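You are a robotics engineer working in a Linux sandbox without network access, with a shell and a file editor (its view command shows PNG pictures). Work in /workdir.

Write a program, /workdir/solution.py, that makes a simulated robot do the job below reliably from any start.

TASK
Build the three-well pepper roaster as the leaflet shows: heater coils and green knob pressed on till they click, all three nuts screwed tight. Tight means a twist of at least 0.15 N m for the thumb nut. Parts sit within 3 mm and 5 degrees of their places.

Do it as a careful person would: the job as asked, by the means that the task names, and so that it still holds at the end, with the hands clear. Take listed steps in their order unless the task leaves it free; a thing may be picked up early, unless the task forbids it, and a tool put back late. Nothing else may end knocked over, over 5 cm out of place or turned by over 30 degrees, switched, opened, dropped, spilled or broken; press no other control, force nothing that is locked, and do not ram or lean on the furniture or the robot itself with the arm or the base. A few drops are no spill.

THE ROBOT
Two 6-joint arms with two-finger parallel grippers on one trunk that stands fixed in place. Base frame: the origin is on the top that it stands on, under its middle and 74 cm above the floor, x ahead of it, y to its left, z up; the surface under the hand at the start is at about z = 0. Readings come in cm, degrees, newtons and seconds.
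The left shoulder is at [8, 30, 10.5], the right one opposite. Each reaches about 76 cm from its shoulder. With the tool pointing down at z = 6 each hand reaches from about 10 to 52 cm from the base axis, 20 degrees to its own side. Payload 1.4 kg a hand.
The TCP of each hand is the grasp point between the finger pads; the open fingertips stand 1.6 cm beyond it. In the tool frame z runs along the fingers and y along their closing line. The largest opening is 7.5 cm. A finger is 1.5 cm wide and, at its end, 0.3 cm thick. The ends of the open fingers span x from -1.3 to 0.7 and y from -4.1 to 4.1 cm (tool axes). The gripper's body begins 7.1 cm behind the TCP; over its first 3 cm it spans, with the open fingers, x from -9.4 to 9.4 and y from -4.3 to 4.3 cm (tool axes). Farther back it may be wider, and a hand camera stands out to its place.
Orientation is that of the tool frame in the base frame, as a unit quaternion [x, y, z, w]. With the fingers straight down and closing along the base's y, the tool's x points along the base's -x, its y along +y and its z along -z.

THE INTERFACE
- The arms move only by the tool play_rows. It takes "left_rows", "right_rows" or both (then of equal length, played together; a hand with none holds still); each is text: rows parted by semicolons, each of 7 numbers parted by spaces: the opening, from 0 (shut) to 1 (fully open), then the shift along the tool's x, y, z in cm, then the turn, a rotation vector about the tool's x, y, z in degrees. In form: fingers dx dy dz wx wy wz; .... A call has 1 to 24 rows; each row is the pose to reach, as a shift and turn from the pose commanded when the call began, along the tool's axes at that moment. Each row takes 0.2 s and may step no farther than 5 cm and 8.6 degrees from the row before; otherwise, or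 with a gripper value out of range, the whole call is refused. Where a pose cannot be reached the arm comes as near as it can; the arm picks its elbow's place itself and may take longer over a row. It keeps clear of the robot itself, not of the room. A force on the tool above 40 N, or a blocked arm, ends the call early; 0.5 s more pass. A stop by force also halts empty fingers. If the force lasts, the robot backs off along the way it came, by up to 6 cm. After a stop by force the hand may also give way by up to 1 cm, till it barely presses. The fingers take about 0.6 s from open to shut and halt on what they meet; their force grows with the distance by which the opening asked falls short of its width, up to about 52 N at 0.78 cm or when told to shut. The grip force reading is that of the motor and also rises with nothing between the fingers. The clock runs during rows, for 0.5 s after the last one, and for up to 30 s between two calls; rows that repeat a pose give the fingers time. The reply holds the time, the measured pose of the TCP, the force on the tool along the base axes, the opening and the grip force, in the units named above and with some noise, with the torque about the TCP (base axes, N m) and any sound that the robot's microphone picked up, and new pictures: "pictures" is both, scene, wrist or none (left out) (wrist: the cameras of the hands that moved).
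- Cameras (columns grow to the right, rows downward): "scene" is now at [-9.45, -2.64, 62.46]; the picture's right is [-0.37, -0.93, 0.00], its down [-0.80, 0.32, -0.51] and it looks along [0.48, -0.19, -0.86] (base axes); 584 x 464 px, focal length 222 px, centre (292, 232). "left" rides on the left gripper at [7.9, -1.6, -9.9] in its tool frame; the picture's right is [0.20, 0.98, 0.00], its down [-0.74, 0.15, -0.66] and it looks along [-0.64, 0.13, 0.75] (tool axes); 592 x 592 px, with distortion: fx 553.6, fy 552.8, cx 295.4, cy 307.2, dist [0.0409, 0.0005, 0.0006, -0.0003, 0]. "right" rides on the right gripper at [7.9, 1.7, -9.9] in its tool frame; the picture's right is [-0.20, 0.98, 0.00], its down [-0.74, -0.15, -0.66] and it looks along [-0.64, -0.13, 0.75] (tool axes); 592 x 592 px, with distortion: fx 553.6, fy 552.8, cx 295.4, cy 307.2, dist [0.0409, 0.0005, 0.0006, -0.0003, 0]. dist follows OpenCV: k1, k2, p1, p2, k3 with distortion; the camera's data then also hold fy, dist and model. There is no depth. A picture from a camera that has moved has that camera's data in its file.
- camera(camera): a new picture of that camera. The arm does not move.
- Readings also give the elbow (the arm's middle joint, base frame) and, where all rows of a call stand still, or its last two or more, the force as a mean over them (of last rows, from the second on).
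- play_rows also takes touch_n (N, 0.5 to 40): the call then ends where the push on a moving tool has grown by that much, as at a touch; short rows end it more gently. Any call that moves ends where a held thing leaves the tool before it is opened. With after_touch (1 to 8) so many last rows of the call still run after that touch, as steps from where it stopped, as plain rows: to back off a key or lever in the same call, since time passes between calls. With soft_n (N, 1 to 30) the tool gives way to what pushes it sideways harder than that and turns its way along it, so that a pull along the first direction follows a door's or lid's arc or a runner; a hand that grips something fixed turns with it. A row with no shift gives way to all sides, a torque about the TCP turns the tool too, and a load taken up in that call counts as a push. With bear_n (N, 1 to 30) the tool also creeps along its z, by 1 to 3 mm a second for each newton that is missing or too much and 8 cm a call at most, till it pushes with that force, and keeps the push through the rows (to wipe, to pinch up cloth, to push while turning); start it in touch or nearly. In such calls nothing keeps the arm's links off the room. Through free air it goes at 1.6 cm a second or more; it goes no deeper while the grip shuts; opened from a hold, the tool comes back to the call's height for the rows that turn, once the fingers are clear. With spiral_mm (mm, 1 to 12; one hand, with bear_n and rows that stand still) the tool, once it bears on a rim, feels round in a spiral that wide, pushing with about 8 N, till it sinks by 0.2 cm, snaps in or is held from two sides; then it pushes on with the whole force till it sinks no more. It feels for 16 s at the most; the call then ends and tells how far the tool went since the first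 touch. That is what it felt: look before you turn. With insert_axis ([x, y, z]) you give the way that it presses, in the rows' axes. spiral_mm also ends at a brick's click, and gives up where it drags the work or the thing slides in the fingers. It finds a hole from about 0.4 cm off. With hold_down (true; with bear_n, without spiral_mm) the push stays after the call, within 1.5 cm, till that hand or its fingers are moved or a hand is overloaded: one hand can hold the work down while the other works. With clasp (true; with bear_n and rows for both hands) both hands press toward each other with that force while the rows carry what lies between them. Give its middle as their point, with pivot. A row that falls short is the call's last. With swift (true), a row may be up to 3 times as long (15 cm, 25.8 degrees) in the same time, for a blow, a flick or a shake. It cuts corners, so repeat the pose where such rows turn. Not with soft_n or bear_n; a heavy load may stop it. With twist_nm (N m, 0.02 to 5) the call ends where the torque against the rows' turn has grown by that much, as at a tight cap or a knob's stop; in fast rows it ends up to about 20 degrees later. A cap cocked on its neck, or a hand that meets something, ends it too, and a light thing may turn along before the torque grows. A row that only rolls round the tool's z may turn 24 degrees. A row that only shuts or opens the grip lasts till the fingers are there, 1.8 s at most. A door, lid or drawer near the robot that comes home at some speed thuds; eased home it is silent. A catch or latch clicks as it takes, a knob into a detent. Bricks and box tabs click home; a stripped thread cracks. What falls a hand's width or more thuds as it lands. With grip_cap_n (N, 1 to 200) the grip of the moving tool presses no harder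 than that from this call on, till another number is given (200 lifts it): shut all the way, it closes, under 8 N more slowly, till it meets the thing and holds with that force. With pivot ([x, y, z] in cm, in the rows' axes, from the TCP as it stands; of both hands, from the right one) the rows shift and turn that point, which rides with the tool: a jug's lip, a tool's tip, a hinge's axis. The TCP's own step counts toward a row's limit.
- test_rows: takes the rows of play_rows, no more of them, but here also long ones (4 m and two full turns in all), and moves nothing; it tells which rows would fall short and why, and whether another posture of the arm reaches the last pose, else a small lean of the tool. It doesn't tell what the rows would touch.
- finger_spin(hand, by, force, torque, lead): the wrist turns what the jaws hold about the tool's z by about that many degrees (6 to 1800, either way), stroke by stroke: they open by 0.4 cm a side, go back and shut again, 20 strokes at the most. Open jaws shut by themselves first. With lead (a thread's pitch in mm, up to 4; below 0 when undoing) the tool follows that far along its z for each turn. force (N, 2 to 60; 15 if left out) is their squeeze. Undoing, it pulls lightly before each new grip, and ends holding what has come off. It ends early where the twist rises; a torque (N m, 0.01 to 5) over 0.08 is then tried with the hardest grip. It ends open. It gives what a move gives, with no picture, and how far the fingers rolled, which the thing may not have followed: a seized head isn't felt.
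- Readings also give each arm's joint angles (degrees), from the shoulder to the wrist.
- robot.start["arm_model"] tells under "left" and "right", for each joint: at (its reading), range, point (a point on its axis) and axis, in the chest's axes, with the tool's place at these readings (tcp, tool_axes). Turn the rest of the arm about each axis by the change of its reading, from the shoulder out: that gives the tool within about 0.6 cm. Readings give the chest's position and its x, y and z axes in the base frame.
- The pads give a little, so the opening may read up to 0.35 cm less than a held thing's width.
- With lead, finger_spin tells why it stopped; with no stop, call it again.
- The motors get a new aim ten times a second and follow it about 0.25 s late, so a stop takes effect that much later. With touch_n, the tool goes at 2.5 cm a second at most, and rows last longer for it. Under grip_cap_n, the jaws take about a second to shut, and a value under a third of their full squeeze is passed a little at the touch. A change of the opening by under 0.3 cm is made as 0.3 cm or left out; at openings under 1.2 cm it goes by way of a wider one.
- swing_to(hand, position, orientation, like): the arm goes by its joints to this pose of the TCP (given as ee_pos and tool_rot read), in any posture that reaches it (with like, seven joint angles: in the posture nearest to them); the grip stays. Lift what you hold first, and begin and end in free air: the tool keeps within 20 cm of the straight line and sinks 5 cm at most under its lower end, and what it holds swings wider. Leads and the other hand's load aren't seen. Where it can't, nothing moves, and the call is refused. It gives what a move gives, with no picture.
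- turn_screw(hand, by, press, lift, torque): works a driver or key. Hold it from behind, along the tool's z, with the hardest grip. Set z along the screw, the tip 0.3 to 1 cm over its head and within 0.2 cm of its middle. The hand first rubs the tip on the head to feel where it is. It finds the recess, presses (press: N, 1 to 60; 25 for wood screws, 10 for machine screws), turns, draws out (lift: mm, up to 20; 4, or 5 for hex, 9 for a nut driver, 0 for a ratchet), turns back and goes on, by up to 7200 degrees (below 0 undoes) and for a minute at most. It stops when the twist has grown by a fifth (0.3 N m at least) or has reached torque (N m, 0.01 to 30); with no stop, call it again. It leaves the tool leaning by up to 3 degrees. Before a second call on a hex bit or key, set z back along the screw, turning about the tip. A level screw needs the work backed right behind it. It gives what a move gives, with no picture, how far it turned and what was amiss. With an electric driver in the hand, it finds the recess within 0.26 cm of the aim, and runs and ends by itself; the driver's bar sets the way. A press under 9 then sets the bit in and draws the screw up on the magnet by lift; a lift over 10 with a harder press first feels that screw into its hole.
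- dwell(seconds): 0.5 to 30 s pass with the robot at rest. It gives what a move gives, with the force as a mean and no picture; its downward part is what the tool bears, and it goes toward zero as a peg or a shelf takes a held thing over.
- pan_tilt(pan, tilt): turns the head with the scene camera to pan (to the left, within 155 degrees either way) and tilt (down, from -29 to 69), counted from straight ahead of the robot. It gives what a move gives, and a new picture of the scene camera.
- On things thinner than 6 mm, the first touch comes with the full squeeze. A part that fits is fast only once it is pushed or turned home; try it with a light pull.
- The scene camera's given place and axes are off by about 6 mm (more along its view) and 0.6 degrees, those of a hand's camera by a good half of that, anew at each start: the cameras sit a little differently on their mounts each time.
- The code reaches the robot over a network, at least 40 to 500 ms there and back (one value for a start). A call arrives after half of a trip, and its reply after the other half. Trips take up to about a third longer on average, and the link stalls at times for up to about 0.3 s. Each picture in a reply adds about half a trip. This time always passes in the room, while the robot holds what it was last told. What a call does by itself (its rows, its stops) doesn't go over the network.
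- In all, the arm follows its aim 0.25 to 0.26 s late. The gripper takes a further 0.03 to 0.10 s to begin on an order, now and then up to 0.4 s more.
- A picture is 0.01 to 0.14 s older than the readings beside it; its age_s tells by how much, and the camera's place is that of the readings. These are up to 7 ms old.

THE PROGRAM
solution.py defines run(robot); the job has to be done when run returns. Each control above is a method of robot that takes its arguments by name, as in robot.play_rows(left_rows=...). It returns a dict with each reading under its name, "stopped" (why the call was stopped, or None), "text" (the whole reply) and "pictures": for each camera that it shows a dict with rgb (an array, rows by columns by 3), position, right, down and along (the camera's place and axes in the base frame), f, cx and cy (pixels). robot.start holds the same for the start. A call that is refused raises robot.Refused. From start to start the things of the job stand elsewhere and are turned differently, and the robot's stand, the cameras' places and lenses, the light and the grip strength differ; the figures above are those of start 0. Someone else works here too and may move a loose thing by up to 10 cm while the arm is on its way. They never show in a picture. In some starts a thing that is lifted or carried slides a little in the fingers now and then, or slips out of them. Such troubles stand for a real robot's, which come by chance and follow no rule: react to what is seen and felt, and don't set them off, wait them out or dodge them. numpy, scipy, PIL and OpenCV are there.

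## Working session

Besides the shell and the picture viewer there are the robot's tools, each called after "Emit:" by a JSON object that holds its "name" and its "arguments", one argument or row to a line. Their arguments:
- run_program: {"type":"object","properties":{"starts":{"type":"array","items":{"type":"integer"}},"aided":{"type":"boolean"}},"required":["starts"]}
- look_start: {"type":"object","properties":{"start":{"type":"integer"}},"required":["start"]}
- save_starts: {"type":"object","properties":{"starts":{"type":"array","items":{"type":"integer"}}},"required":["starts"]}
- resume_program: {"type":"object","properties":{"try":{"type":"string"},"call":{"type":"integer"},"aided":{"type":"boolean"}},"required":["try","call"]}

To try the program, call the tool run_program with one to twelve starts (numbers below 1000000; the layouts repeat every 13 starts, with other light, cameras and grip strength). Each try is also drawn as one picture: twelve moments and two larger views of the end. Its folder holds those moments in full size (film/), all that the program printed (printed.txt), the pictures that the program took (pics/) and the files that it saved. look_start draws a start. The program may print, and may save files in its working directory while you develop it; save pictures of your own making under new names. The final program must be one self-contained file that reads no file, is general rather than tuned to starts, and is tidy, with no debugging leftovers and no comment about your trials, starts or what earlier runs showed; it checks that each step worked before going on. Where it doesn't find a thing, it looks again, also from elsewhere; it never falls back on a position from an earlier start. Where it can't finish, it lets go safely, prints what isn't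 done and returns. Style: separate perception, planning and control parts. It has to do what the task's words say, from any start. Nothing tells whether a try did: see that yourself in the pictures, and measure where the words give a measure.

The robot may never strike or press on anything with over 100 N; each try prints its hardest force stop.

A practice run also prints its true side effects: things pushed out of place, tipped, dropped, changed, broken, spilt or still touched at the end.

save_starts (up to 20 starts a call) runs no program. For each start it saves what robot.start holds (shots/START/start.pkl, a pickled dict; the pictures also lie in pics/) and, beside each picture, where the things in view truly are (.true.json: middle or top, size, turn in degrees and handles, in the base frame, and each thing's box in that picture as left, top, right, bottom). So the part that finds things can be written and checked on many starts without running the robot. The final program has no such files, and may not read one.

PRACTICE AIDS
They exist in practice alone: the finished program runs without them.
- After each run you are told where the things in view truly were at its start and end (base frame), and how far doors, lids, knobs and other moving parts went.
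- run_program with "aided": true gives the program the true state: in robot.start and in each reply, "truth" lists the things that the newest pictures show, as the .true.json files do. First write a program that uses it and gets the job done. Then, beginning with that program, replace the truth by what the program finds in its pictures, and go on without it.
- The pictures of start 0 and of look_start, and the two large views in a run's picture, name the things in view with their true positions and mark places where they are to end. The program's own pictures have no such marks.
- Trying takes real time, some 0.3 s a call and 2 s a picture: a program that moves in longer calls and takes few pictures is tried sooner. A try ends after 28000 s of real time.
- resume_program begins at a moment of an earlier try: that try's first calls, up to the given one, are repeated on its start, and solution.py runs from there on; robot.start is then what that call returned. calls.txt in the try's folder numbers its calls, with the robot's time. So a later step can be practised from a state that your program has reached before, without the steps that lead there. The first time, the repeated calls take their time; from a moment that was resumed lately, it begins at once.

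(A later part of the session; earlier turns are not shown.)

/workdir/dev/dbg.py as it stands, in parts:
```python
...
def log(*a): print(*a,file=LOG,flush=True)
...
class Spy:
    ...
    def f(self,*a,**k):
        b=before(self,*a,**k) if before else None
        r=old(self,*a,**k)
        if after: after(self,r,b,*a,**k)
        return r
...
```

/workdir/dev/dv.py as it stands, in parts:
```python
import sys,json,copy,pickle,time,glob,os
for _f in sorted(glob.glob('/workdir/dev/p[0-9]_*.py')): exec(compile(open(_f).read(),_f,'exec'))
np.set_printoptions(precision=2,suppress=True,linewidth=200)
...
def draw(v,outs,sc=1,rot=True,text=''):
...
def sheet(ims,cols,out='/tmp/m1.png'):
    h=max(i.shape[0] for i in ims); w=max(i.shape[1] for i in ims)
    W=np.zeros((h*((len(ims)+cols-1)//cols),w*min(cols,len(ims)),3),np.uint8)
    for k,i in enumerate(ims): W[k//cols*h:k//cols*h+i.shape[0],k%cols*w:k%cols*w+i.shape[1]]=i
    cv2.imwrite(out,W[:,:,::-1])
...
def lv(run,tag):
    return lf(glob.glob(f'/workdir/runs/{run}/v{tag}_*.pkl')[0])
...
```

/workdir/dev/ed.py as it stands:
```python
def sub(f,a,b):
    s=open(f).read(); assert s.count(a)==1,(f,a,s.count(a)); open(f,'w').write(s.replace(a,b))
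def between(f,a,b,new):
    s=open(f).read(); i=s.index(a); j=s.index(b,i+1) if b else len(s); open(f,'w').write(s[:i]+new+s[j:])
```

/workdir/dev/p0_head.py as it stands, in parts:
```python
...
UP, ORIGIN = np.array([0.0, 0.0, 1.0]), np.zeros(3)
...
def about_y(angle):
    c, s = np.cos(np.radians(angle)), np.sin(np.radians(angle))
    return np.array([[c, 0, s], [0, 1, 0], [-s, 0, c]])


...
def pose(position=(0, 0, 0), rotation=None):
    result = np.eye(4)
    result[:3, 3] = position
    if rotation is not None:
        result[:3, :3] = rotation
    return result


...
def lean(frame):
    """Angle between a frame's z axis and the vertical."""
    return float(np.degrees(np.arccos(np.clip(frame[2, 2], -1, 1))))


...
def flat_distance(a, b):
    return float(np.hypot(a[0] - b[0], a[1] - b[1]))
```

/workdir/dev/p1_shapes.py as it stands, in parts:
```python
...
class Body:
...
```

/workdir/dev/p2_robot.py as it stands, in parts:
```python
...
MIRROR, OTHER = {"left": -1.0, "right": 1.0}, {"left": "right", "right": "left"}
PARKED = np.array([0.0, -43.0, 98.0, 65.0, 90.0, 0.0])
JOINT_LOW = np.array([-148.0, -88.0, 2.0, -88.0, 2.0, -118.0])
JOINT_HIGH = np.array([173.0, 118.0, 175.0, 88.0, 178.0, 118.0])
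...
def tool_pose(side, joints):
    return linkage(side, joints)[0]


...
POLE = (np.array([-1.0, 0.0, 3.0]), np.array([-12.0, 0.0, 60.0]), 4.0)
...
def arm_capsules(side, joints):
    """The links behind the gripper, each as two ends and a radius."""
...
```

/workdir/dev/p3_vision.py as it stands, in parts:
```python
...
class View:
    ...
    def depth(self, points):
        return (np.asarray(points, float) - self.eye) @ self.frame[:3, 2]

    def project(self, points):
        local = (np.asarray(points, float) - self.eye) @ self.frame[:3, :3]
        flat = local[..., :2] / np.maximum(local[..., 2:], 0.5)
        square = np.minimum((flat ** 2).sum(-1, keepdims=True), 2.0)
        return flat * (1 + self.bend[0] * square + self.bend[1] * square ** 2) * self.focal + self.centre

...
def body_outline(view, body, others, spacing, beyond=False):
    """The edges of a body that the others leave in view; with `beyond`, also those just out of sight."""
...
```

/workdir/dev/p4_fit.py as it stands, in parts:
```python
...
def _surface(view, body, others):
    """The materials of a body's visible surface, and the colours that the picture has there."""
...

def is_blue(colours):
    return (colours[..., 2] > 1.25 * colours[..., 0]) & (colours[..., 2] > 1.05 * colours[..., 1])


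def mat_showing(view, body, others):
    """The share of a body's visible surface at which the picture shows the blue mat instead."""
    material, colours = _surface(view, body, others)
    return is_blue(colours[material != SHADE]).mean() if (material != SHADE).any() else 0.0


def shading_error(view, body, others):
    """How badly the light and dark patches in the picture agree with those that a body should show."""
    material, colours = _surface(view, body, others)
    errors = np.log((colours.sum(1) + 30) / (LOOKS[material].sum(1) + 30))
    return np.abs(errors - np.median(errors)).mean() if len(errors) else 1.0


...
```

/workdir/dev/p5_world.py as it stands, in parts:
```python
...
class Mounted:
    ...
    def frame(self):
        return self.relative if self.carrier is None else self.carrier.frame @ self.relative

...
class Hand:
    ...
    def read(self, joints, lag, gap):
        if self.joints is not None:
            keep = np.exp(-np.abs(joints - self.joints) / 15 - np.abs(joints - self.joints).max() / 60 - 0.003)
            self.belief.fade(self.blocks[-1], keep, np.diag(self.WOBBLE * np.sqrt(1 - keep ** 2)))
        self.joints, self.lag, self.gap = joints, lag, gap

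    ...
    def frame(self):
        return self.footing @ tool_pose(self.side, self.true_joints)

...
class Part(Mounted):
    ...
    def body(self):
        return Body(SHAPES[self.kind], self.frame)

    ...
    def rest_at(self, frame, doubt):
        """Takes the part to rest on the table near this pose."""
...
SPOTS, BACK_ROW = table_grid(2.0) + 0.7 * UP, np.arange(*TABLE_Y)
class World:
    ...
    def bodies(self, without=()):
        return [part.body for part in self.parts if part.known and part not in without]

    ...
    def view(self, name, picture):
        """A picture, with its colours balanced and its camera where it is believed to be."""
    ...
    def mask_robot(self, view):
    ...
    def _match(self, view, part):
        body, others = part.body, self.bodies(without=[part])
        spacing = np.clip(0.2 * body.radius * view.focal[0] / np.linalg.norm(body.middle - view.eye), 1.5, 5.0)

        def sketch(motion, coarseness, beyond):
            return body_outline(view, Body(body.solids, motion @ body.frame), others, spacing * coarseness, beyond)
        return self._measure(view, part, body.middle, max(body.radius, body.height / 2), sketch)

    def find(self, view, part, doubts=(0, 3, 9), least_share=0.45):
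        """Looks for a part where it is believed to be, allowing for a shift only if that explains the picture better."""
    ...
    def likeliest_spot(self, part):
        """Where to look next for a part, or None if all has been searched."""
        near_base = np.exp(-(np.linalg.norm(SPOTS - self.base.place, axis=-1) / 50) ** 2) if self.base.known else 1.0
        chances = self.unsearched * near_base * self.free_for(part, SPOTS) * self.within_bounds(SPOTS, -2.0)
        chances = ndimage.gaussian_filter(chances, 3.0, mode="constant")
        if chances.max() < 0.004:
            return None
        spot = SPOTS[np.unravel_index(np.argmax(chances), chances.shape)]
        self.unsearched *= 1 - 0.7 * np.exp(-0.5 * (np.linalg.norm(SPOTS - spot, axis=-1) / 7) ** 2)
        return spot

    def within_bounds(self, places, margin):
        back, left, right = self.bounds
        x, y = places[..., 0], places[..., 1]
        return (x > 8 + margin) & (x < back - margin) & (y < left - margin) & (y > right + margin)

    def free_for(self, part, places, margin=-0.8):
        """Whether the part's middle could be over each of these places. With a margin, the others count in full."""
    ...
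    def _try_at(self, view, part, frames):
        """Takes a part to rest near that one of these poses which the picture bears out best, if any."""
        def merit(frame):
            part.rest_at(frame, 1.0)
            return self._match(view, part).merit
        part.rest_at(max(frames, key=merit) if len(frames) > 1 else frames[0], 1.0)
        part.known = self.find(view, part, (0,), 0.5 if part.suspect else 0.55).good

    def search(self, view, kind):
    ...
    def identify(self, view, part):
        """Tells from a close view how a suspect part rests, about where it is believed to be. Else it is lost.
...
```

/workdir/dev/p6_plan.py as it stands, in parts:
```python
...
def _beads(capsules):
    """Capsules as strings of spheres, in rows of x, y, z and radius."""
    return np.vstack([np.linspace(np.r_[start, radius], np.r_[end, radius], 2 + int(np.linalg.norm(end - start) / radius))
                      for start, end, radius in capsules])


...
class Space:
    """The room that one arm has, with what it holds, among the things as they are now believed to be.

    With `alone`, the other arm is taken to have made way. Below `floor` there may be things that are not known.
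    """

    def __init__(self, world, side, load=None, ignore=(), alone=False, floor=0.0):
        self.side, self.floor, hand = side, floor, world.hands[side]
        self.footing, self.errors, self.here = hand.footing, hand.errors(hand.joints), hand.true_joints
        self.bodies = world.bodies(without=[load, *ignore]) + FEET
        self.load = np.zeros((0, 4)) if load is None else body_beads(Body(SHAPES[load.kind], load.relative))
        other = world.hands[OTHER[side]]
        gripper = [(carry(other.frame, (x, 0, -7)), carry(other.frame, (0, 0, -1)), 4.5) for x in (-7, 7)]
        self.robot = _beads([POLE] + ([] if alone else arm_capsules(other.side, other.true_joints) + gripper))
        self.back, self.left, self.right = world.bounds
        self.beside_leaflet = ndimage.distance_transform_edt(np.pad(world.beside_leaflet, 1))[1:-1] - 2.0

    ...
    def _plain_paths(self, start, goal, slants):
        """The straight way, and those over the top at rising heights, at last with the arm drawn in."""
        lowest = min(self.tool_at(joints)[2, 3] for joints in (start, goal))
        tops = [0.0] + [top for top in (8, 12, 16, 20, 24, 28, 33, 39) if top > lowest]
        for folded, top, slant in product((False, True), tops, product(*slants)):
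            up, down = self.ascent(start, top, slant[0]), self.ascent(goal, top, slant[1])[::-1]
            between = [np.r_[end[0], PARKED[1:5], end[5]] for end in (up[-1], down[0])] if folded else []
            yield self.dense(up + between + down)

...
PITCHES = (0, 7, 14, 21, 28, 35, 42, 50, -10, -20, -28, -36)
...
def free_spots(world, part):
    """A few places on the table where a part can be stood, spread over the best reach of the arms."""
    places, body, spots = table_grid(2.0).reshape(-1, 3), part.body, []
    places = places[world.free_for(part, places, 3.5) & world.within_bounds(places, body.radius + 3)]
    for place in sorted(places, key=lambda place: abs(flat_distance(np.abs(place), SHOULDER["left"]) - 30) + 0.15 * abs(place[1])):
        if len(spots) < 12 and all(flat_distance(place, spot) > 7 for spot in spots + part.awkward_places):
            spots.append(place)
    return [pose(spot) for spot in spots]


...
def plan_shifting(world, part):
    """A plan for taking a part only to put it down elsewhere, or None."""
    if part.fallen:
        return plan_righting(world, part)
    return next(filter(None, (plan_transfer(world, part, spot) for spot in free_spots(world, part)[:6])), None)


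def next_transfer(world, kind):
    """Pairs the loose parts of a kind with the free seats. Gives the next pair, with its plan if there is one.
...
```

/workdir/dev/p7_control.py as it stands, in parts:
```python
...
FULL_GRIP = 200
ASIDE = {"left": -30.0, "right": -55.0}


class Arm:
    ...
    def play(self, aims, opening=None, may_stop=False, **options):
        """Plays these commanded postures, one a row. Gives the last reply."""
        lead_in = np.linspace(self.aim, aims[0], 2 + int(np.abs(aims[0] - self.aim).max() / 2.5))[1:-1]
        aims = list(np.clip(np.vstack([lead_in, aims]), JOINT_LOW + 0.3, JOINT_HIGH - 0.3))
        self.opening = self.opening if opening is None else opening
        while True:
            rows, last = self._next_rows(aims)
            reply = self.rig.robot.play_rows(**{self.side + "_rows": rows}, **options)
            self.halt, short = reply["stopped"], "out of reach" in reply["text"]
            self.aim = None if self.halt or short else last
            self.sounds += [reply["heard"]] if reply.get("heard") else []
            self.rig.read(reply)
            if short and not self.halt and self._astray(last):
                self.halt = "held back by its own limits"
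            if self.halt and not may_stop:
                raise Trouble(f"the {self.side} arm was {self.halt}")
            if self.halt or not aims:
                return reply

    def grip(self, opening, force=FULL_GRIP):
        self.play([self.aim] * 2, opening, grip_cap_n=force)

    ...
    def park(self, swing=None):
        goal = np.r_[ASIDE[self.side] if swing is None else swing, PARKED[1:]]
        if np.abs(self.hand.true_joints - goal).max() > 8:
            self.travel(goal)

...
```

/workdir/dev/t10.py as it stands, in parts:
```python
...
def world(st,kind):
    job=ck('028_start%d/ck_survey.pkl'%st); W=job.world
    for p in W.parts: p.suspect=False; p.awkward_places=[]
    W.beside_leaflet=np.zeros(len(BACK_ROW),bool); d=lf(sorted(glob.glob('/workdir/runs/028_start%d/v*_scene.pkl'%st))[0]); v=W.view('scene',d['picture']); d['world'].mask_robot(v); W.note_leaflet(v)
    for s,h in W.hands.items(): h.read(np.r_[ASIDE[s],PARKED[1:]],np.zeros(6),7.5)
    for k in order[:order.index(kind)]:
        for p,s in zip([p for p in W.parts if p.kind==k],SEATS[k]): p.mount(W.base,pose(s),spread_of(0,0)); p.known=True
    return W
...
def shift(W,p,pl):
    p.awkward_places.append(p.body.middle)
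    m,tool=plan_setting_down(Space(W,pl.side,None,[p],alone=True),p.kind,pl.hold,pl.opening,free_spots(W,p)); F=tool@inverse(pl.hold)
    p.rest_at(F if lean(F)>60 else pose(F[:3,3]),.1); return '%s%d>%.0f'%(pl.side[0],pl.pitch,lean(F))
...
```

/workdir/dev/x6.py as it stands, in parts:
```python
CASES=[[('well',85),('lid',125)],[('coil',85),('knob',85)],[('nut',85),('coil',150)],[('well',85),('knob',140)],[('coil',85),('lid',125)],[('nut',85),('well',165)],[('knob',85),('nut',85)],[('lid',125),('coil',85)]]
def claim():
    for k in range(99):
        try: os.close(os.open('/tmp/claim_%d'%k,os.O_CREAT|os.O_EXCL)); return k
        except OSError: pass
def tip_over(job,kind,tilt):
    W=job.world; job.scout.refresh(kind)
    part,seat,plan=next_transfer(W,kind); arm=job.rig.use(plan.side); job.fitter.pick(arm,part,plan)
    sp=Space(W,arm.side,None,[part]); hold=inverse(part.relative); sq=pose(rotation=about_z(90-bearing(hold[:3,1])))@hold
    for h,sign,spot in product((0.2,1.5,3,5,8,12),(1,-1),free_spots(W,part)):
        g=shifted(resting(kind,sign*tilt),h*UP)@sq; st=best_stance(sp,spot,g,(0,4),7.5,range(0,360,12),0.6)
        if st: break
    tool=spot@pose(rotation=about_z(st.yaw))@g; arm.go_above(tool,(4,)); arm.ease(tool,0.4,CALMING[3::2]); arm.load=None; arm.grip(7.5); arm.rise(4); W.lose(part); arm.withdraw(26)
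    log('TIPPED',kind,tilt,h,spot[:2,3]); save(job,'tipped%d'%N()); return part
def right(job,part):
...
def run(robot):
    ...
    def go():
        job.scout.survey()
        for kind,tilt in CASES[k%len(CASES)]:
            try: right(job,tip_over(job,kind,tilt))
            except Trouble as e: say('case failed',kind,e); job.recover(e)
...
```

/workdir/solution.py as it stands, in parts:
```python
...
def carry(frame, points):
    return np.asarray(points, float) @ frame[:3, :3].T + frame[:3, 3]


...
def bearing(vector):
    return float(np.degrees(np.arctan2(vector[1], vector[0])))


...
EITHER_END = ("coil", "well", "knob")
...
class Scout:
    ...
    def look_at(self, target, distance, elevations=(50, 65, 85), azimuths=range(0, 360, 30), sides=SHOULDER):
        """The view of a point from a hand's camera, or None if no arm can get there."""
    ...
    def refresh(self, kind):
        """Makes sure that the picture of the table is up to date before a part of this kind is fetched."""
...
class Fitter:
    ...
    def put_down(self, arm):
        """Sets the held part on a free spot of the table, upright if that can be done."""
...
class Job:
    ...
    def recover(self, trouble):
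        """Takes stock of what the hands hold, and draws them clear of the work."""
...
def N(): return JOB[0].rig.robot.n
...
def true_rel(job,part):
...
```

View /tmp/m1.png

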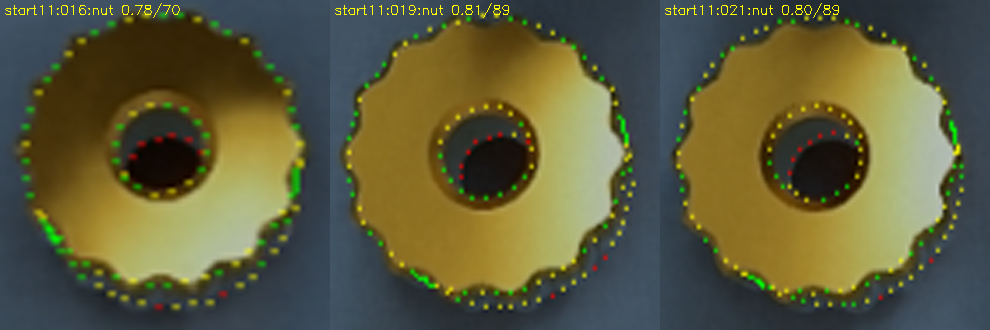

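```bash
cd /workdir/dev; grep -B3 "\[34\] look_at" ../runs/029_start4/log.txt | cut -c1-90; grep -B2 "\[34\] identify" ../runs/029_start4/log.txt | cut -c1-90; cat > /tmp/c2.py <<'E'
import sys; sys.path.insert(0,'/workdir/dev')
from dv import *
import re
ims=[]
for st in (4,1,7,8,6,2):
    L=open('/workdir/runs/029_start%d/log.txt'%st).read()
    for n,k,x,y in re.findall(r'\[(\d+)\] identify (\w+) \w+ \[\s*(\S+)\s+(\S+)',L):
        d=lv('029_start%d'%st,'%03d'%int(n)); W=d['world']; v=W.view(d['name'],d['picture']); W.mask_robot(v)
        p=min((p for p in W.parts if p.kind==k),key=lambda p:flat_distance(p.body.middle,(float(x),float(y)))); W.identify(v,p); b=p.body; ot=W.bodies([p])
        fl=Body(b.solids,b.frame@pose(b.height*UP,about_y(180))); f=W._match(v,p)
        im=draw(v,[body_outline(v,b,ot,5)],1,rot=False); c=v.project(b.middle); R=int(3*max(b.radius,b.height/2)*v.focal[0]/v.depth(b.middle))
        im=np.ascontiguousarray(cv2.resize(cv2.getRectSubPix(im,(R,R),tuple(map(float,c))),(260,260),interpolation=cv2.INTER_CUBIC)[::-1,::-1])
        cv2.putText(im,'%d:%s t%.0f %.2f/%d mat%.2f'%(st,n,lean(b.frame),f.share,f.count,mat_showing(v,b,ot)),(2,12),0,0.42,(255,255,0),1)
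        cv2.putText(im,'shade %.3f flip %.3f'%(shading_error(v,b,ot),shading_error(v,fl,ot)),(2,26),0,0.42,(255,255,0),1); ims.append(im)
sheet(ims[:20],5)
E
python /tmp/c2.py
```

```text
     031_scene well 0.98/8! [-0.31 -0.16 -0.17 -0.12  0.13 -0.01]
     031_scene well 0.63/9! [-0.32 -0.01 -0.13 -0.04  0.09 -1.89]
     031_scene well 0.63/15 [-0.33  0.74 -0.01 -0.07  0.09  0.05]
  [34] look_at [44.48 48.99  5.59] True []
  [34] look_at [44.48 48.99  5.59] True []
     034_left well 0.82/56 [-1.   -0.27 -0.13 -0.13  0.17  4.68]
  [34] identify well True [43.59 48.76  2.98] tilt 90 axis -142 TRUE [39.9, 43.9] [0.0, 11
```

View /tmp/m1.png

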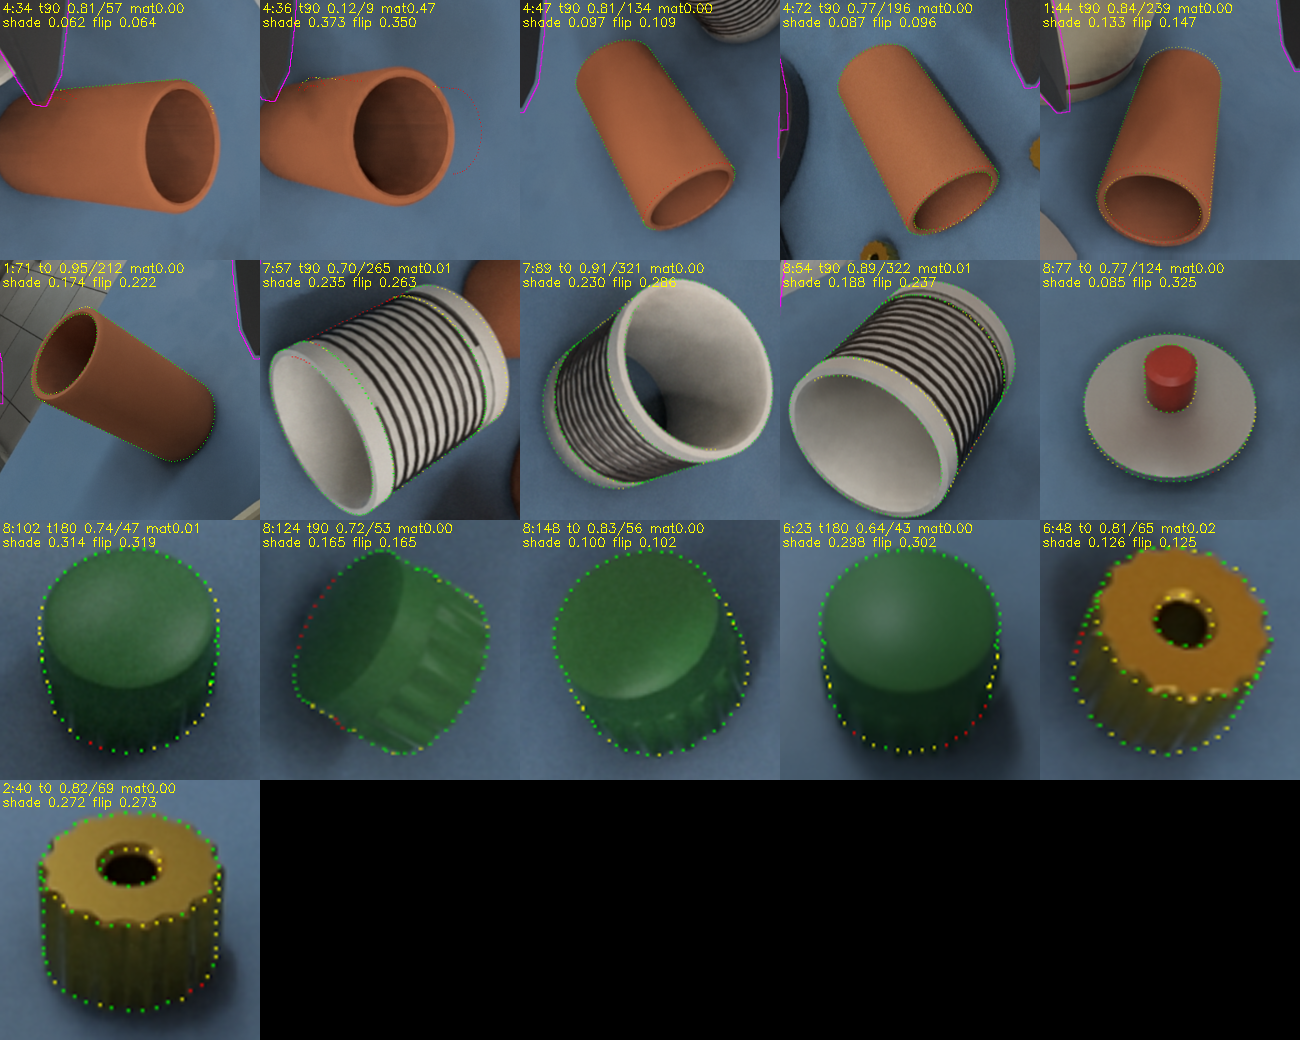

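```bash
cd /workdir/dev; cat > /tmp/e5.py <<'E'
import sys; sys.path.insert(0,'/workdir/dev')
from ed import *
f='p2_robot.py'
sub(f,'''PARKED = np.array([0.0, -43.0, 98.0, 65.0, 90.0, 0.0])
''','''PARKED = {side: np.array([swing, -43.0, 98.0, 65.0, 90.0, 0.0]) for side, swing in (("left", -30.0), ("right", -55.0))}
''')
f='p6_plan.py'
between(f,'        other = world.hands[OTHER[side]]','        self.back,','''        other = OTHER[side]
        joints = PARKED[other] if alone else world.hands[other].true_joints
        gripper = [(*carry(tool_pose(other, joints), [(x, 0, -7), (0, 0, -1)]), 4.5) for x in (-7, 7)]
        self.robot = np.vstack([_beads([POLE]), _beads(arm_capsules(other, joints) + gripper) + (0, 0, 0, 1.8)])
''')
sub(f,'the other arm is taken to have made way.','the other arm is taken to be parked.')
sub(f,'np.r_[end[0], PARKED[1:5], end[5]]','np.r_[end[0], PARKED[self.side][1:5], end[5]]')
sub(f,'''    places = places[world.free_for(part, places, 3.5) & world.within_bounds(places, body.radius + 3)]
''','''    places = places[world.free_for(part, places, 3.5) & world.within_bounds(places, body.radius + 3, 14)]
''')
f='p5_world.py'
sub(f,'def within_bounds(self, places, margin):','def within_bounds(self, places, margin, aside):')
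sub(f,'(y < left - margin) & (y > right + margin)','(y < left - aside) & (y > right + aside)')
sub(f,'self.within_bounds(SPOTS, -2.0)','self.within_bounds(SPOTS, -2.0, -2.0)')
sub(f,'''        part.known = self.find(view, part, (0,), 0.5 if part.suspect else 0.55).good
''','''        part.known = (in_the_open(view, part.body, self.bodies(without=[part])) > 0.35
                      and self.find(view, part, (0,), 0.5 if part.suspect else 0.55).good)
''')
f='p4_fit.py'
sub(f,'''def is_blue(''','''def in_the_open(view, body, others):
    """The share of a body that the others do not hide."""
    return len(_surface(view, body, others)[0]) / max(len(_surface(view, body, [])[0]), 1)


def is_blue(''')
f='p7_control.py'
sub(f,'''ASIDE = {"left": -30.0, "right": -55.0}
''','')
sub(f,'''        goal = np.r_[ASIDE[self.side] if swing is None else swing, PARKED[1:]]
''','''        goal = PARKED[self.side] if swing is None else np.r_[swing, PARKED[self.side][1:]]
''')
sub(f,'''        self.opening = self.opening if opening is None else opening
        while True:''','''        self.opening, way = self.opening if opening is None else opening, np.vstack([self.aim, aims])
        while True:''')
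sub(f,'''                self.halt = "held back by its own limits"
''','''                if not may_stop:
                    self._retrace(way)
                self.halt = "held back by its own limits"
''')
sub(f,'''    def grip(self,''','''    def _retrace(self, way):
        """Goes back a little along a way on which it got stuck."""
        distances = np.abs(way - self.hand.joints).max(1)
        back = list(takewhile(lambda index: distances[index] < 25, range(np.argmin(distances) - 1, -1, -1)))
        if back:
            self.play(way[back], may_stop=True)

    def grip(self,''')
for g in ('t4.py','t10.py'):
    s=open(g).read().replace('np.r_[ASIDE[s],PARKED[1:]]','PARKED[s]'); open(g,'w').write(s)
f='x6.py'
between(f,'CASES=','def claim','''CASES=[[('well',180),('lid',100)],[('coil',180),('knob',85)],[('nut',85),('knob',180)],[('well',85),('knob',180)],[('coil',85),('lid',100)],[('nut',85),('lid',100)],[('knob',180),('nut',85)],[('lid',100),('coil',85)]]
def both_ends(job,part):
    for az in (0,180):
        v=job.scout.look_at(part.body.middle,19+part.body.height,(40,55),bearing(part.frame[:3,2])+az+np.array([0,25,-25]))
        if v is not None: log('END',N(),part.kind,part.body.middle,az,true_rel(job,part))
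def prepare(job,kind,tilt):
    for _ in range(3):
        try: part=tip_over(job,kind,min(tilt,100) if tilt<180 else 88); break
        except Trouble as e: log('retry',e); job.recover(e)
    job.scout.refresh(kind)
    if part.known and part.fallen and kind in EITHER_END and lean(part.frame)<120:
        both_ends(job,part)
        if tilt==180:
            part.suspect=True; part.rest_at(part.frame@pose(part.body.height*UP,about_y(180)),0.2); part.suspect=False
            if job.shift(part): job.fitter.put_down([a for a in job.arms.values() if a.load][0])
    return part
''')
sub(f,"    part,seat,plan=next_transfer(W,kind); arm","    global PITCHES; keep=PITCHES; PITCHES=(-20,-28) if kind in ('lid','nut','knob') else keep\n    part,plan=max(((p,plan_shifting(W,p)) for p in W.parts if p.kind==kind and p.known),key=lambda x:x[1].merit if x[1] else -9); PITCHES=keep; plan=plan or plan_shifting(W,part); arm")
sub(f,'(0.2,1.5,3,5,8,12)','(0.2,1.5,3,5,8,12,16)')
sub(f,'right(job,tip_over(job,kind,tilt))','right(job,prepare(job,kind,tilt))')
E
python /tmp/e5.py; (timeout 500 python t4.py 1 4 6 10 > /tmp/a.txt 2>&1 &); timeout 500 python t4.py 0 8 11 2 | sed 's/ ## /\n/g' | grep -c NONE; sleep 10; cat /tmp/a.txt; rm -f /tmp/claim_*; ./mk.sh x6.py; python -m pyflakes ../solution.py 2>/dev/null | grep -v "imported but\|redefinition\|undefined name 'KIND\|truth_frame" | head
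```

```text
0
```

```bash
cat /tmp/a.txt; cd /workdir/dev; wc -l *.py; ls /workdir/runs | tail -5; ls /tmp/claim_* 2>/dev/null; ps aux | grep python | head
```

```text
1 base [ 30.5 -15. ]:  ## coil | r p7 2.8/2.5 | r p21 2.7/2.0 | r p35 2.2/0.6 ## well | r p28 2.8/2.0 | l p35 2.8/1.9 | r p50 2.8/1.4 ## shell | r p35 2.8/1.4 ## plate | r p21 2.5/1.6 ## nut | r p21 2.5/1.8 | r p-28 1.9/1.1 | r p14 2.7/1.8 ## lid | r p21 2.8/2.2 | r p21 2.8/2.2 | r p21 2.8/2.2 ## knob | r p-20 2.8/1.4 25s
4 base [32.1   5.57]:  ## coil | l p14 2.8/2.4 | l p7 2.7/2.4 ## well | l p28 2.8/2.0 | l p28 2.8/1.9 | l p28 2.8/1.8 ## shell | l p42 2.4/1.1 ## plate | r p28 2.3/1.6 ## nut | l p21 2.8/1.8 | l p14 2.8/1.8 | r p21 2.7/1.8 ## lid | l p21 2.7/2.2 | l p21 2.7/2.2 | l p21 2.3/2.0 ## knob | l p-20 2.7/1.4 23s
6 base [ 30.5 -15. ]:  ## coil | r p7 2.5/2.4 | r p14 2.7/2.3 | l p35 2.7/0.6 ## well | r p28 2.8/2.0 | l p35 2.8/1.9 | r p50 2.6/1.4 ## shell | r p35 2.8/1.4 ## plate | r p21 2.5/1.6 ## nut | r p21 2.5/1.8 | r p21 2.7/1.8 ## lid | r p14 2.5/2.1 | r p21 2.8/2.2 | r p21 2.8/2.2 ## knob | r p-20 2.8/1.4 23s
10 base [ 30.6 -14. ]:  ## coil | r p7 2.8/2.5 | r p21 2.7/2.0 | l p35 2.8/0.7 ## well | r p28 2.8/2.0 | l p35 2.8/1.9 | r p50 2.5/1.4 ## shell | r p35 2.8/1.4 ## plate | r p21 2.5/1.6 ## nut | r p21 2.7/1.8 | r p-36 2.4/1.1 | r p14 2.7/1.8 ## lid | r p21 2.7/2.2 | r p21 2.8/2.2 | r p-36 1.9/1.2 ## knob | r p-20 2.7/1.4 24s
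    51 ba.py
    14 col.py
    99 dbg.py
    51 dv.py
    12 e1.py
    21 e2.py
    31 e3.py
    40 e4.py
    23 e5.py
    26 e6.py
     4 ed.py
    26 g1.py
    36 g2.py
    32 g3.py
    38 g4.py
    42 g4b.py
    19 g5.py
    19 g6.py
    47 g7.py
    29 g8.py
    20 g8a.py
    21 geo.py
    32 kin0.py
    74 lib0.py
    15 mont.py
   119 p0_head.py
    93 p1_shapes.py
   151 p2_robot.py
   260 p3_vision.py
   187 p4_fit.py
   403 p5_world.py
   505 p6_plan.py
   250 p7_control.py
   473 p8_job.py
    10 s1.py
    11 sc.py
    35 sf.py
    12 sl.py
     4 sp.py
     7 sr.py
     7 sv.py
     9 t1.py
    42 t10.py
    17 t11.py
    23 t12.py
    17 t13.py
    14 t14.py
    18 t15.py
    22 t16.py
    29 t17.py
    19 t2.py
    19 t3.py
    21 t4.py
    30 t5.py
    13 t6.py
    23 t7.py
    27 t8.py
    20 t9.py
    25 vis0.py
    26 x1.py
    16 x2.py
    14 x3.py
     7 x4.py
     2 x5.py
    51 x6.py
    24 x7.py
  3877 total
029_start2
029_start4
029_start6
029_start7
029_start8
agent     7345  0.0  0.0   4320  2608 ?        S    08:54   0:00 grep python
```

```bash
cd /workdir/dev; cat x6.py; cat x5.py; cat mk.sh; cat dbg.py
```

```text
CASES=[[('well',180),('lid',100)],[('coil',180),('knob',85)],[('nut',85),('knob',180)],[('well',85),('knob',180)],[('coil',85),('lid',100)],[('nut',85),('lid',100)],[('knob',180),('nut',85)],[('lid',100),('coil',85)]]
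def both_ends(job,part):
    for az in (0,180):
        v=job.scout.look_at(part.body.middle,19+part.body.height,(40,55),bearing(part.frame[:3,2])+az+np.array([0,25,-25]))
        if v is not None: log('END',N(),part.kind,part.body.middle,az,true_rel(job,part))
def prepare(job,kind,tilt):
    for _ in range(3):
        try: part=tip_over(job,kind,min(tilt,100) if tilt<180 else 88); break
        except Trouble as e: log('retry',e); job.recover(e)
    job.scout.refresh(kind)
    if part.known and part.fallen and kind in EITHER_END and lean(part.frame)<120:
        both_ends(job,part)
        if tilt==180:
            part.suspect=True; part.rest_at(part.frame@pose(part.body.height*UP,about_y(180)),0.2); part.suspect=False
            if job.shift(part): job.fitter.put_down([a for a in job.arms.values() if a.load][0])
    return part
def claim():
    for k in range(99):
        try: os.close(os.open('/tmp/claim_%d'%k,os.O_CREAT|os.O_EXCL)); return k
        except OSError: pass
def tip_over(job,kind,tilt):
    W=job.world; job.scout.refresh(kind)
    global PITCHES; keep=PITCHES; PITCHES=(-20,-28) if kind in ('lid','nut','knob') else keep
    part,plan=max(((p,plan_shifting(W,p)) for p in W.parts if p.kind==kind and p.known),key=lambda x:x[1].merit if x[1] else -9); PITCHES=keep; plan=plan or plan_shifting(W,part); arm=job.rig.use(plan.side); job.fitter.pick(arm,part,plan)
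    sp=Space(W,arm.side,None,[part]); hold=inverse(part.relative); sq=pose(rotation=about_z(90-bearing(hold[:3,1])))@hold
    for h,sign,spot in product((0.2,1.5,3,5,8,12,16),(1,-1),free_spots(W,part)):
        g=shifted(resting(kind,sign*tilt),h*UP)@sq; st=best_stance(sp,spot,g,(0,4),7.5,range(0,360,12),0.6)
        if st: break
    tool=spot@pose(rotation=about_z(st.yaw))@g; arm.go_above(tool,(4,)); arm.ease(tool,0.4,CALMING[3::2]); arm.load=None; arm.grip(7.5); arm.rise(4); W.lose(part); arm.withdraw(26)
    log('TIPPED',kind,tilt,h,spot[:2,3]); save(job,'tipped%d'%N()); return part
def right(job,part):
    trouble=None; t0=job.rig.robot.t; job.tries_in_hand=2; seen=[]
    for _ in range(9):
        try:
            if trouble: job.recover(trouble)
            trouble=None; busy=[a for a in job.arms.values() if a.load is not None]
            if busy: job.fitter.put_down(busy[0]); continue
            job.scout.refresh(part.kind); seen.append(round(lean(part.frame)) if part.known else None)
            if not part.known: raise Trouble('not found')
            if not part.fallen: break
            if not (job.shift(part) or any(map(job.shift,job.world.neighbours(part)))): say('stuck',part.body.middle,bearing(part.frame[:3,2])); break
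        except Trouble as e: trouble=e; say(' setback',N(),e)
    say(part.kind,seen,true_rel(job,part)[-18:],'%.0fs'%(job.rig.robot.t-t0))
def run(robot):
    job=fresh(robot); k=claim()
    def go():
        job.scout.survey()
        for kind,tilt in CASES[k%len(CASES)]:
            try: right(job,prepare(job,kind,tilt))
            except Trouble as e: say('case failed',kind,e); job.recover(e)
    guarded(go); guarded(job.wind_up); save(job,'end')
def run(robot):
    job=fresh(robot); guarded(job.build); conclude(job)
#!/bin/bash
cd /workdir/dev; cat p[0-9]_*.py dbg.py "$@" > ../solution.py; python -m py_compile ../solution.py
import pickle,time,json,os,sys,traceback,types
np.set_printoptions(precision=2,suppress=True,linewidth=220)
_src=open('/workdir/dev/dv.py').read()
exec(_src[_src.index('def loadp'):_src.index('#END')])
LOG=open('log.txt','w')
def log(*a): print(*a,file=LOG,flush=True)
def say(*a): print(*a); log(*a)
class Spy:
    def __init__(s,robot,n=0): s.r=robot; s.n=n; s.start=robot.start; s.Refused=robot.Refused; s.last=robot.start; s.truth=robot.start.get('truth'); s.t=robot.start['time_s']
    def __getattr__(s,k):
        if k.startswith('__'): raise AttributeError(k)
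        f=getattr(s.r,k)
        def g(**kw):
            r=f(**kw); s.n+=1; s.last=r; s.t=r.get('time_s',s.t)
            if r.get('pictures') and r.get('truth'): s.truth=r['truth']
            ex=[l for l in r['text'].split('\n') if 'out of reach' in l or not l.startswith(('left','right','chest','head','time','truth','picture','stops so far'))]
            if ex and k!='camera': (say if 'thud' in str(ex) or 'leant' in str(ex) or 'pop' in str(ex) else log)('  [%d t=%.0f] %s'%(s.n,s.t,' | '.join(ex)[:300 if 'thud' not in str(ex) else 30]))
            return r
        return g
JOB=[None]
def wrap(cls,name,after=None,before=None):
    old=getattr(cls,name)
    def f(self,*a,**k):
        b=before(self,*a,**k) if before else None
        r=old(self,*a,**k)
        if after: after(self,r,b,*a,**k)
        return r
    setattr(cls,name,f)
def N(): return JOB[0].rig.robot.n
def _view(self,v,b,name,reply=None):
    r=self.robot; v.tag='%03d_%s'%(r.n,name)
    p={k:x for k,x in (reply or r.last)['pictures'][name].items()}; p['rgb']=cv2.imencode('.png',np.asarray(p['rgb']))[1]
    cov=self.world.belief.cov; pickle.dump(dict(name=name,world=self.world,truth=r.truth,picture=p),open('v%s.pkl'%v.tag,'wb'))
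wrap(Rig,'view',_view)
wrap(World,'find',lambda s,f,b,v,p,*a,**k: log('     %s %s %.2f/%d%s'%(getattr(v,'tag',''),p.kind,f.share,f.count,'' if f.good else '!'),f.twist))
wrap(Arm,'ease',lambda s,g,b,tool,*a,**k: log('    [%d] ease %s'%(N(),s.side),'miss %.2f'%s.miss(tool),s.hand.true_joints-g,'F',s.force))
wrap(Arm,'push',lambda s,g,b,tool,pt,fs,*a,**k: log('    [%d] push %.0f'%(N(),fs[-1]),s.force,(s.hand.frame-tool)[:3,3],s.sounds))
PLAYS=[]
wrap(Arm,'play',lambda s,r,b,aims,*a,**k: PLAYS.append((N(),s.side,s.load and s.load.kind,np.array(aims[-3:]),s.hand.joints,s.force,s.twist,s.hand.gap,r[s.side+'_grasp_force'])))
def _sink(s,ok,b,arm,goal,gate,bottom): log('   [%d] sink %s gate %.1f'%(N(),arm.load.kind,gate),ok,'from',b[0][:3],'to',rel(JOB[0],arm.load,goal),b[1])
wrap(Fitter,'sink',_sink,lambda s,arm,goal,gate,bottom:(rel(JOB[0],arm.load,goal),true_rel(JOB[0],arm.load)))
wrap(Fitter,'pick',lambda s,r,b,arm,part,plan: log('  [%d] picked gap %.2f'%(N(),arm.hand.gap),motion_twist(part.relative@plan.hold,ORIGIN)),
   lambda s,arm,part,plan: log('[%d t=%.0f] pick'%(N(),s.rig.robot.t),part.kind,part.place[:2],plan.side,'pitch %.0f'%plan.pitch,'yaw %.0f roll %.0f'%(bearing(part.frame[:3,:3]@plan.hold[:3,1])-90,np.degrees(plan.hold[2,1])),'merit %.1f %.1f'%(plan.taking,plan.merit)))
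wrap(Fitter,'fit',lambda s,r,p,arm: (log('  [%d] fitted'%N(),p.relative[:3,3]-p.seat,'lean %.1f'%lean(p.relative),true_rel(JOB[0],p)),save(JOB[0],p.kind+str(N()))),lambda s,arm: arm.load)
wrap(Fitter,'screw',lambda s,r,b,p: save(JOB[0],'tight'+str(N())))
wrap(World,'lose',None,lambda s,p: log('  [%d] lose'%N(),p.kind,p.place))
wrap(Job,'recover',None,lambda s,t: (log('  [%d t=%.0f] recover'%(N(),s.rig.robot.t),[(a.hand.gap,a.hand.frame[:3,3].round(1).tolist()) for a in s.arms.values() if a.hand.frame[2,3]<27 or a.load]),log(t),save(s,'trouble%d'%N())))
wrap(Scout,'survey',lambda s,r,b: (audit(JOB[0]),save(JOB[0],'survey')))
wrap(Scout,'look_at',lambda s,r,b,t,*a,**k: log('  [%d] look_at'%N(),t,r is not None,[p.kind for p in s.world.missing()]))
wrap(World,'identify',lambda s,r,b,v,p: log('  [%d] identify'%N(),p.kind,p.known,p.body.middle,'tilt %.0f axis %.0f'%(lean(p.frame),bearing(p.frame[:3,2])),true_rel(JOB[0],p)))
wrap(Fitter,'put_down',lambda s,r,p,arm: (log('  [%d] put down'%N(),p.kind,p.body.middle,'tilt %.0f'%lean(p.frame)),save(JOB[0],'down%d'%N())),lambda s,arm: arm.load)
def audit(job):
    W=job.world; ts=things(job); o=''
    for t in ts:
        F=truth_frame(t); k=KIND[t['name']]
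        if not any(p.known and p.kind==k and flat_distance(p.place,F[:3,3])<3 for p in W.parts): o+=' UNMATCHED %s %s'%(k,F[:2,3])
    (say if o or W.missing() else log)('  survey t=%.0f missing'%job.rig.robot.t,[p.kind for p in W.missing()],o)
def rel(job,part,goal):
    D=inverse(job.world.base.frame@goal)@part.frame
    return np.r_[goal[:3,:3]@D[:3,3],goal[:3,:3]@turn_vector(D[:3,:3])]
def things(job):
    t=job.rig.robot.truth
    return [x for x in (t['things'] if isinstance(t,dict) else t or []) if x['name'] in KIND]
def true_rel(job,part):
    ts=things(job); c=[t for t in ts if KIND[t['name']]==part.kind]
    if not c: return ''
    t=min(c,key=lambda t:flat_distance(t['centre'],part.place)); return 'TRUE %s %s tilt %s yaw %s'%(t['centre'][:2],t['foot_top_z'],t['tilt'],t['yaw'])
def save(job,name):
    r=job.rig.robot; job.rig.robot=None; pickle.dump((job,r.n,r.truth),open('ck_%s.pkl'%name,'wb')); job.rig.robot=r; log('CHECKPOINT',name,'call',r.n,'t',r.t); pickle.dump(PLAYS,open('plays.pkl','wb'))
def load(robot,path):
    import glob
    job,n,tr_=pickle.load(open(glob.glob('/workdir/runs/'+path)[0],'rb')); job.rig.robot=Spy(robot,n); job.rig.robot.truth=tr_; JOB[0]=job; upgrade(job); return job
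def upgrade(job):
    job.world.__dict__.setdefault('beside_leaflet',np.zeros(len(BACK_ROW),bool))
    for p in job.world.parts: p.__dict__.setdefault('suspect',False); p.__dict__.setdefault('awkward_places',[]); p.__dict__.setdefault('width',GRIPS[p.kind].width if p.kind in GRIPS else 0)
def fresh(robot):
    JOB[0]=Job(Spy(robot)); return JOB[0]
def fill(job):
    W=job.world; ts=things(job)
    for p in W.parts:
        if p.known and p.carrier is None and ts and not any(KIND[t['name']]==p.kind and flat_distance(p.place,truth_frame(t)[:3,3])<3 for t in ts): say('  not in truth',p.kind,p.place[:2])
    for t in ts:
        F=truth_frame(t); k=KIND[t['name']]; ps=[p for p in W.parts if p.kind==k]
        if k=='base' and W.base.known and abs(wrapped(bearing(W.base.frame[:3,0])-bearing(F[:3,0])))>20: W.base.known=False
        if not any(p.known and flat_distance(p.place,F[:3,3])<3 for p in ps):
            fr=[p for p in ps if not p.known]
            (log if fr else say)('  filled' if fr else '  WRONG',k,F[:2,3])
            if fr: fr[0].rest_at(F,0.5)
    W.take_bounds()
_m=types.ModuleType('solmod'); sys.modules['solmod']=_m
for _k,_v in list(globals().items()):
    if isinstance(_v,type) and _k in ('Belief','Mounted','Hand','Part','World','Arm','Rig','Job','Grip','Body','Solid','Plan','Stance','Scout','Fitter','Trouble','BaseMoved'): _v.__module__='solmod'; setattr(_m,_k,_v)

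def guarded(f):
    try: f()
    except (Trouble,JOB[0].rig.robot.Refused) as e: say('STOPPED',N(),e)
    except Exception: t=traceback.format_exc(); log(t); print('CRASH',N(),t[-350:]); save(JOB[0],'crash')
def conclude(job):
    guarded(job.wind_up); job.report(); job.rig.view('scene'); say('end call %d t=%.0f cpu=%.0f'%(N(),job.rig.robot.t,time.process_time())); save(job,'end')
```

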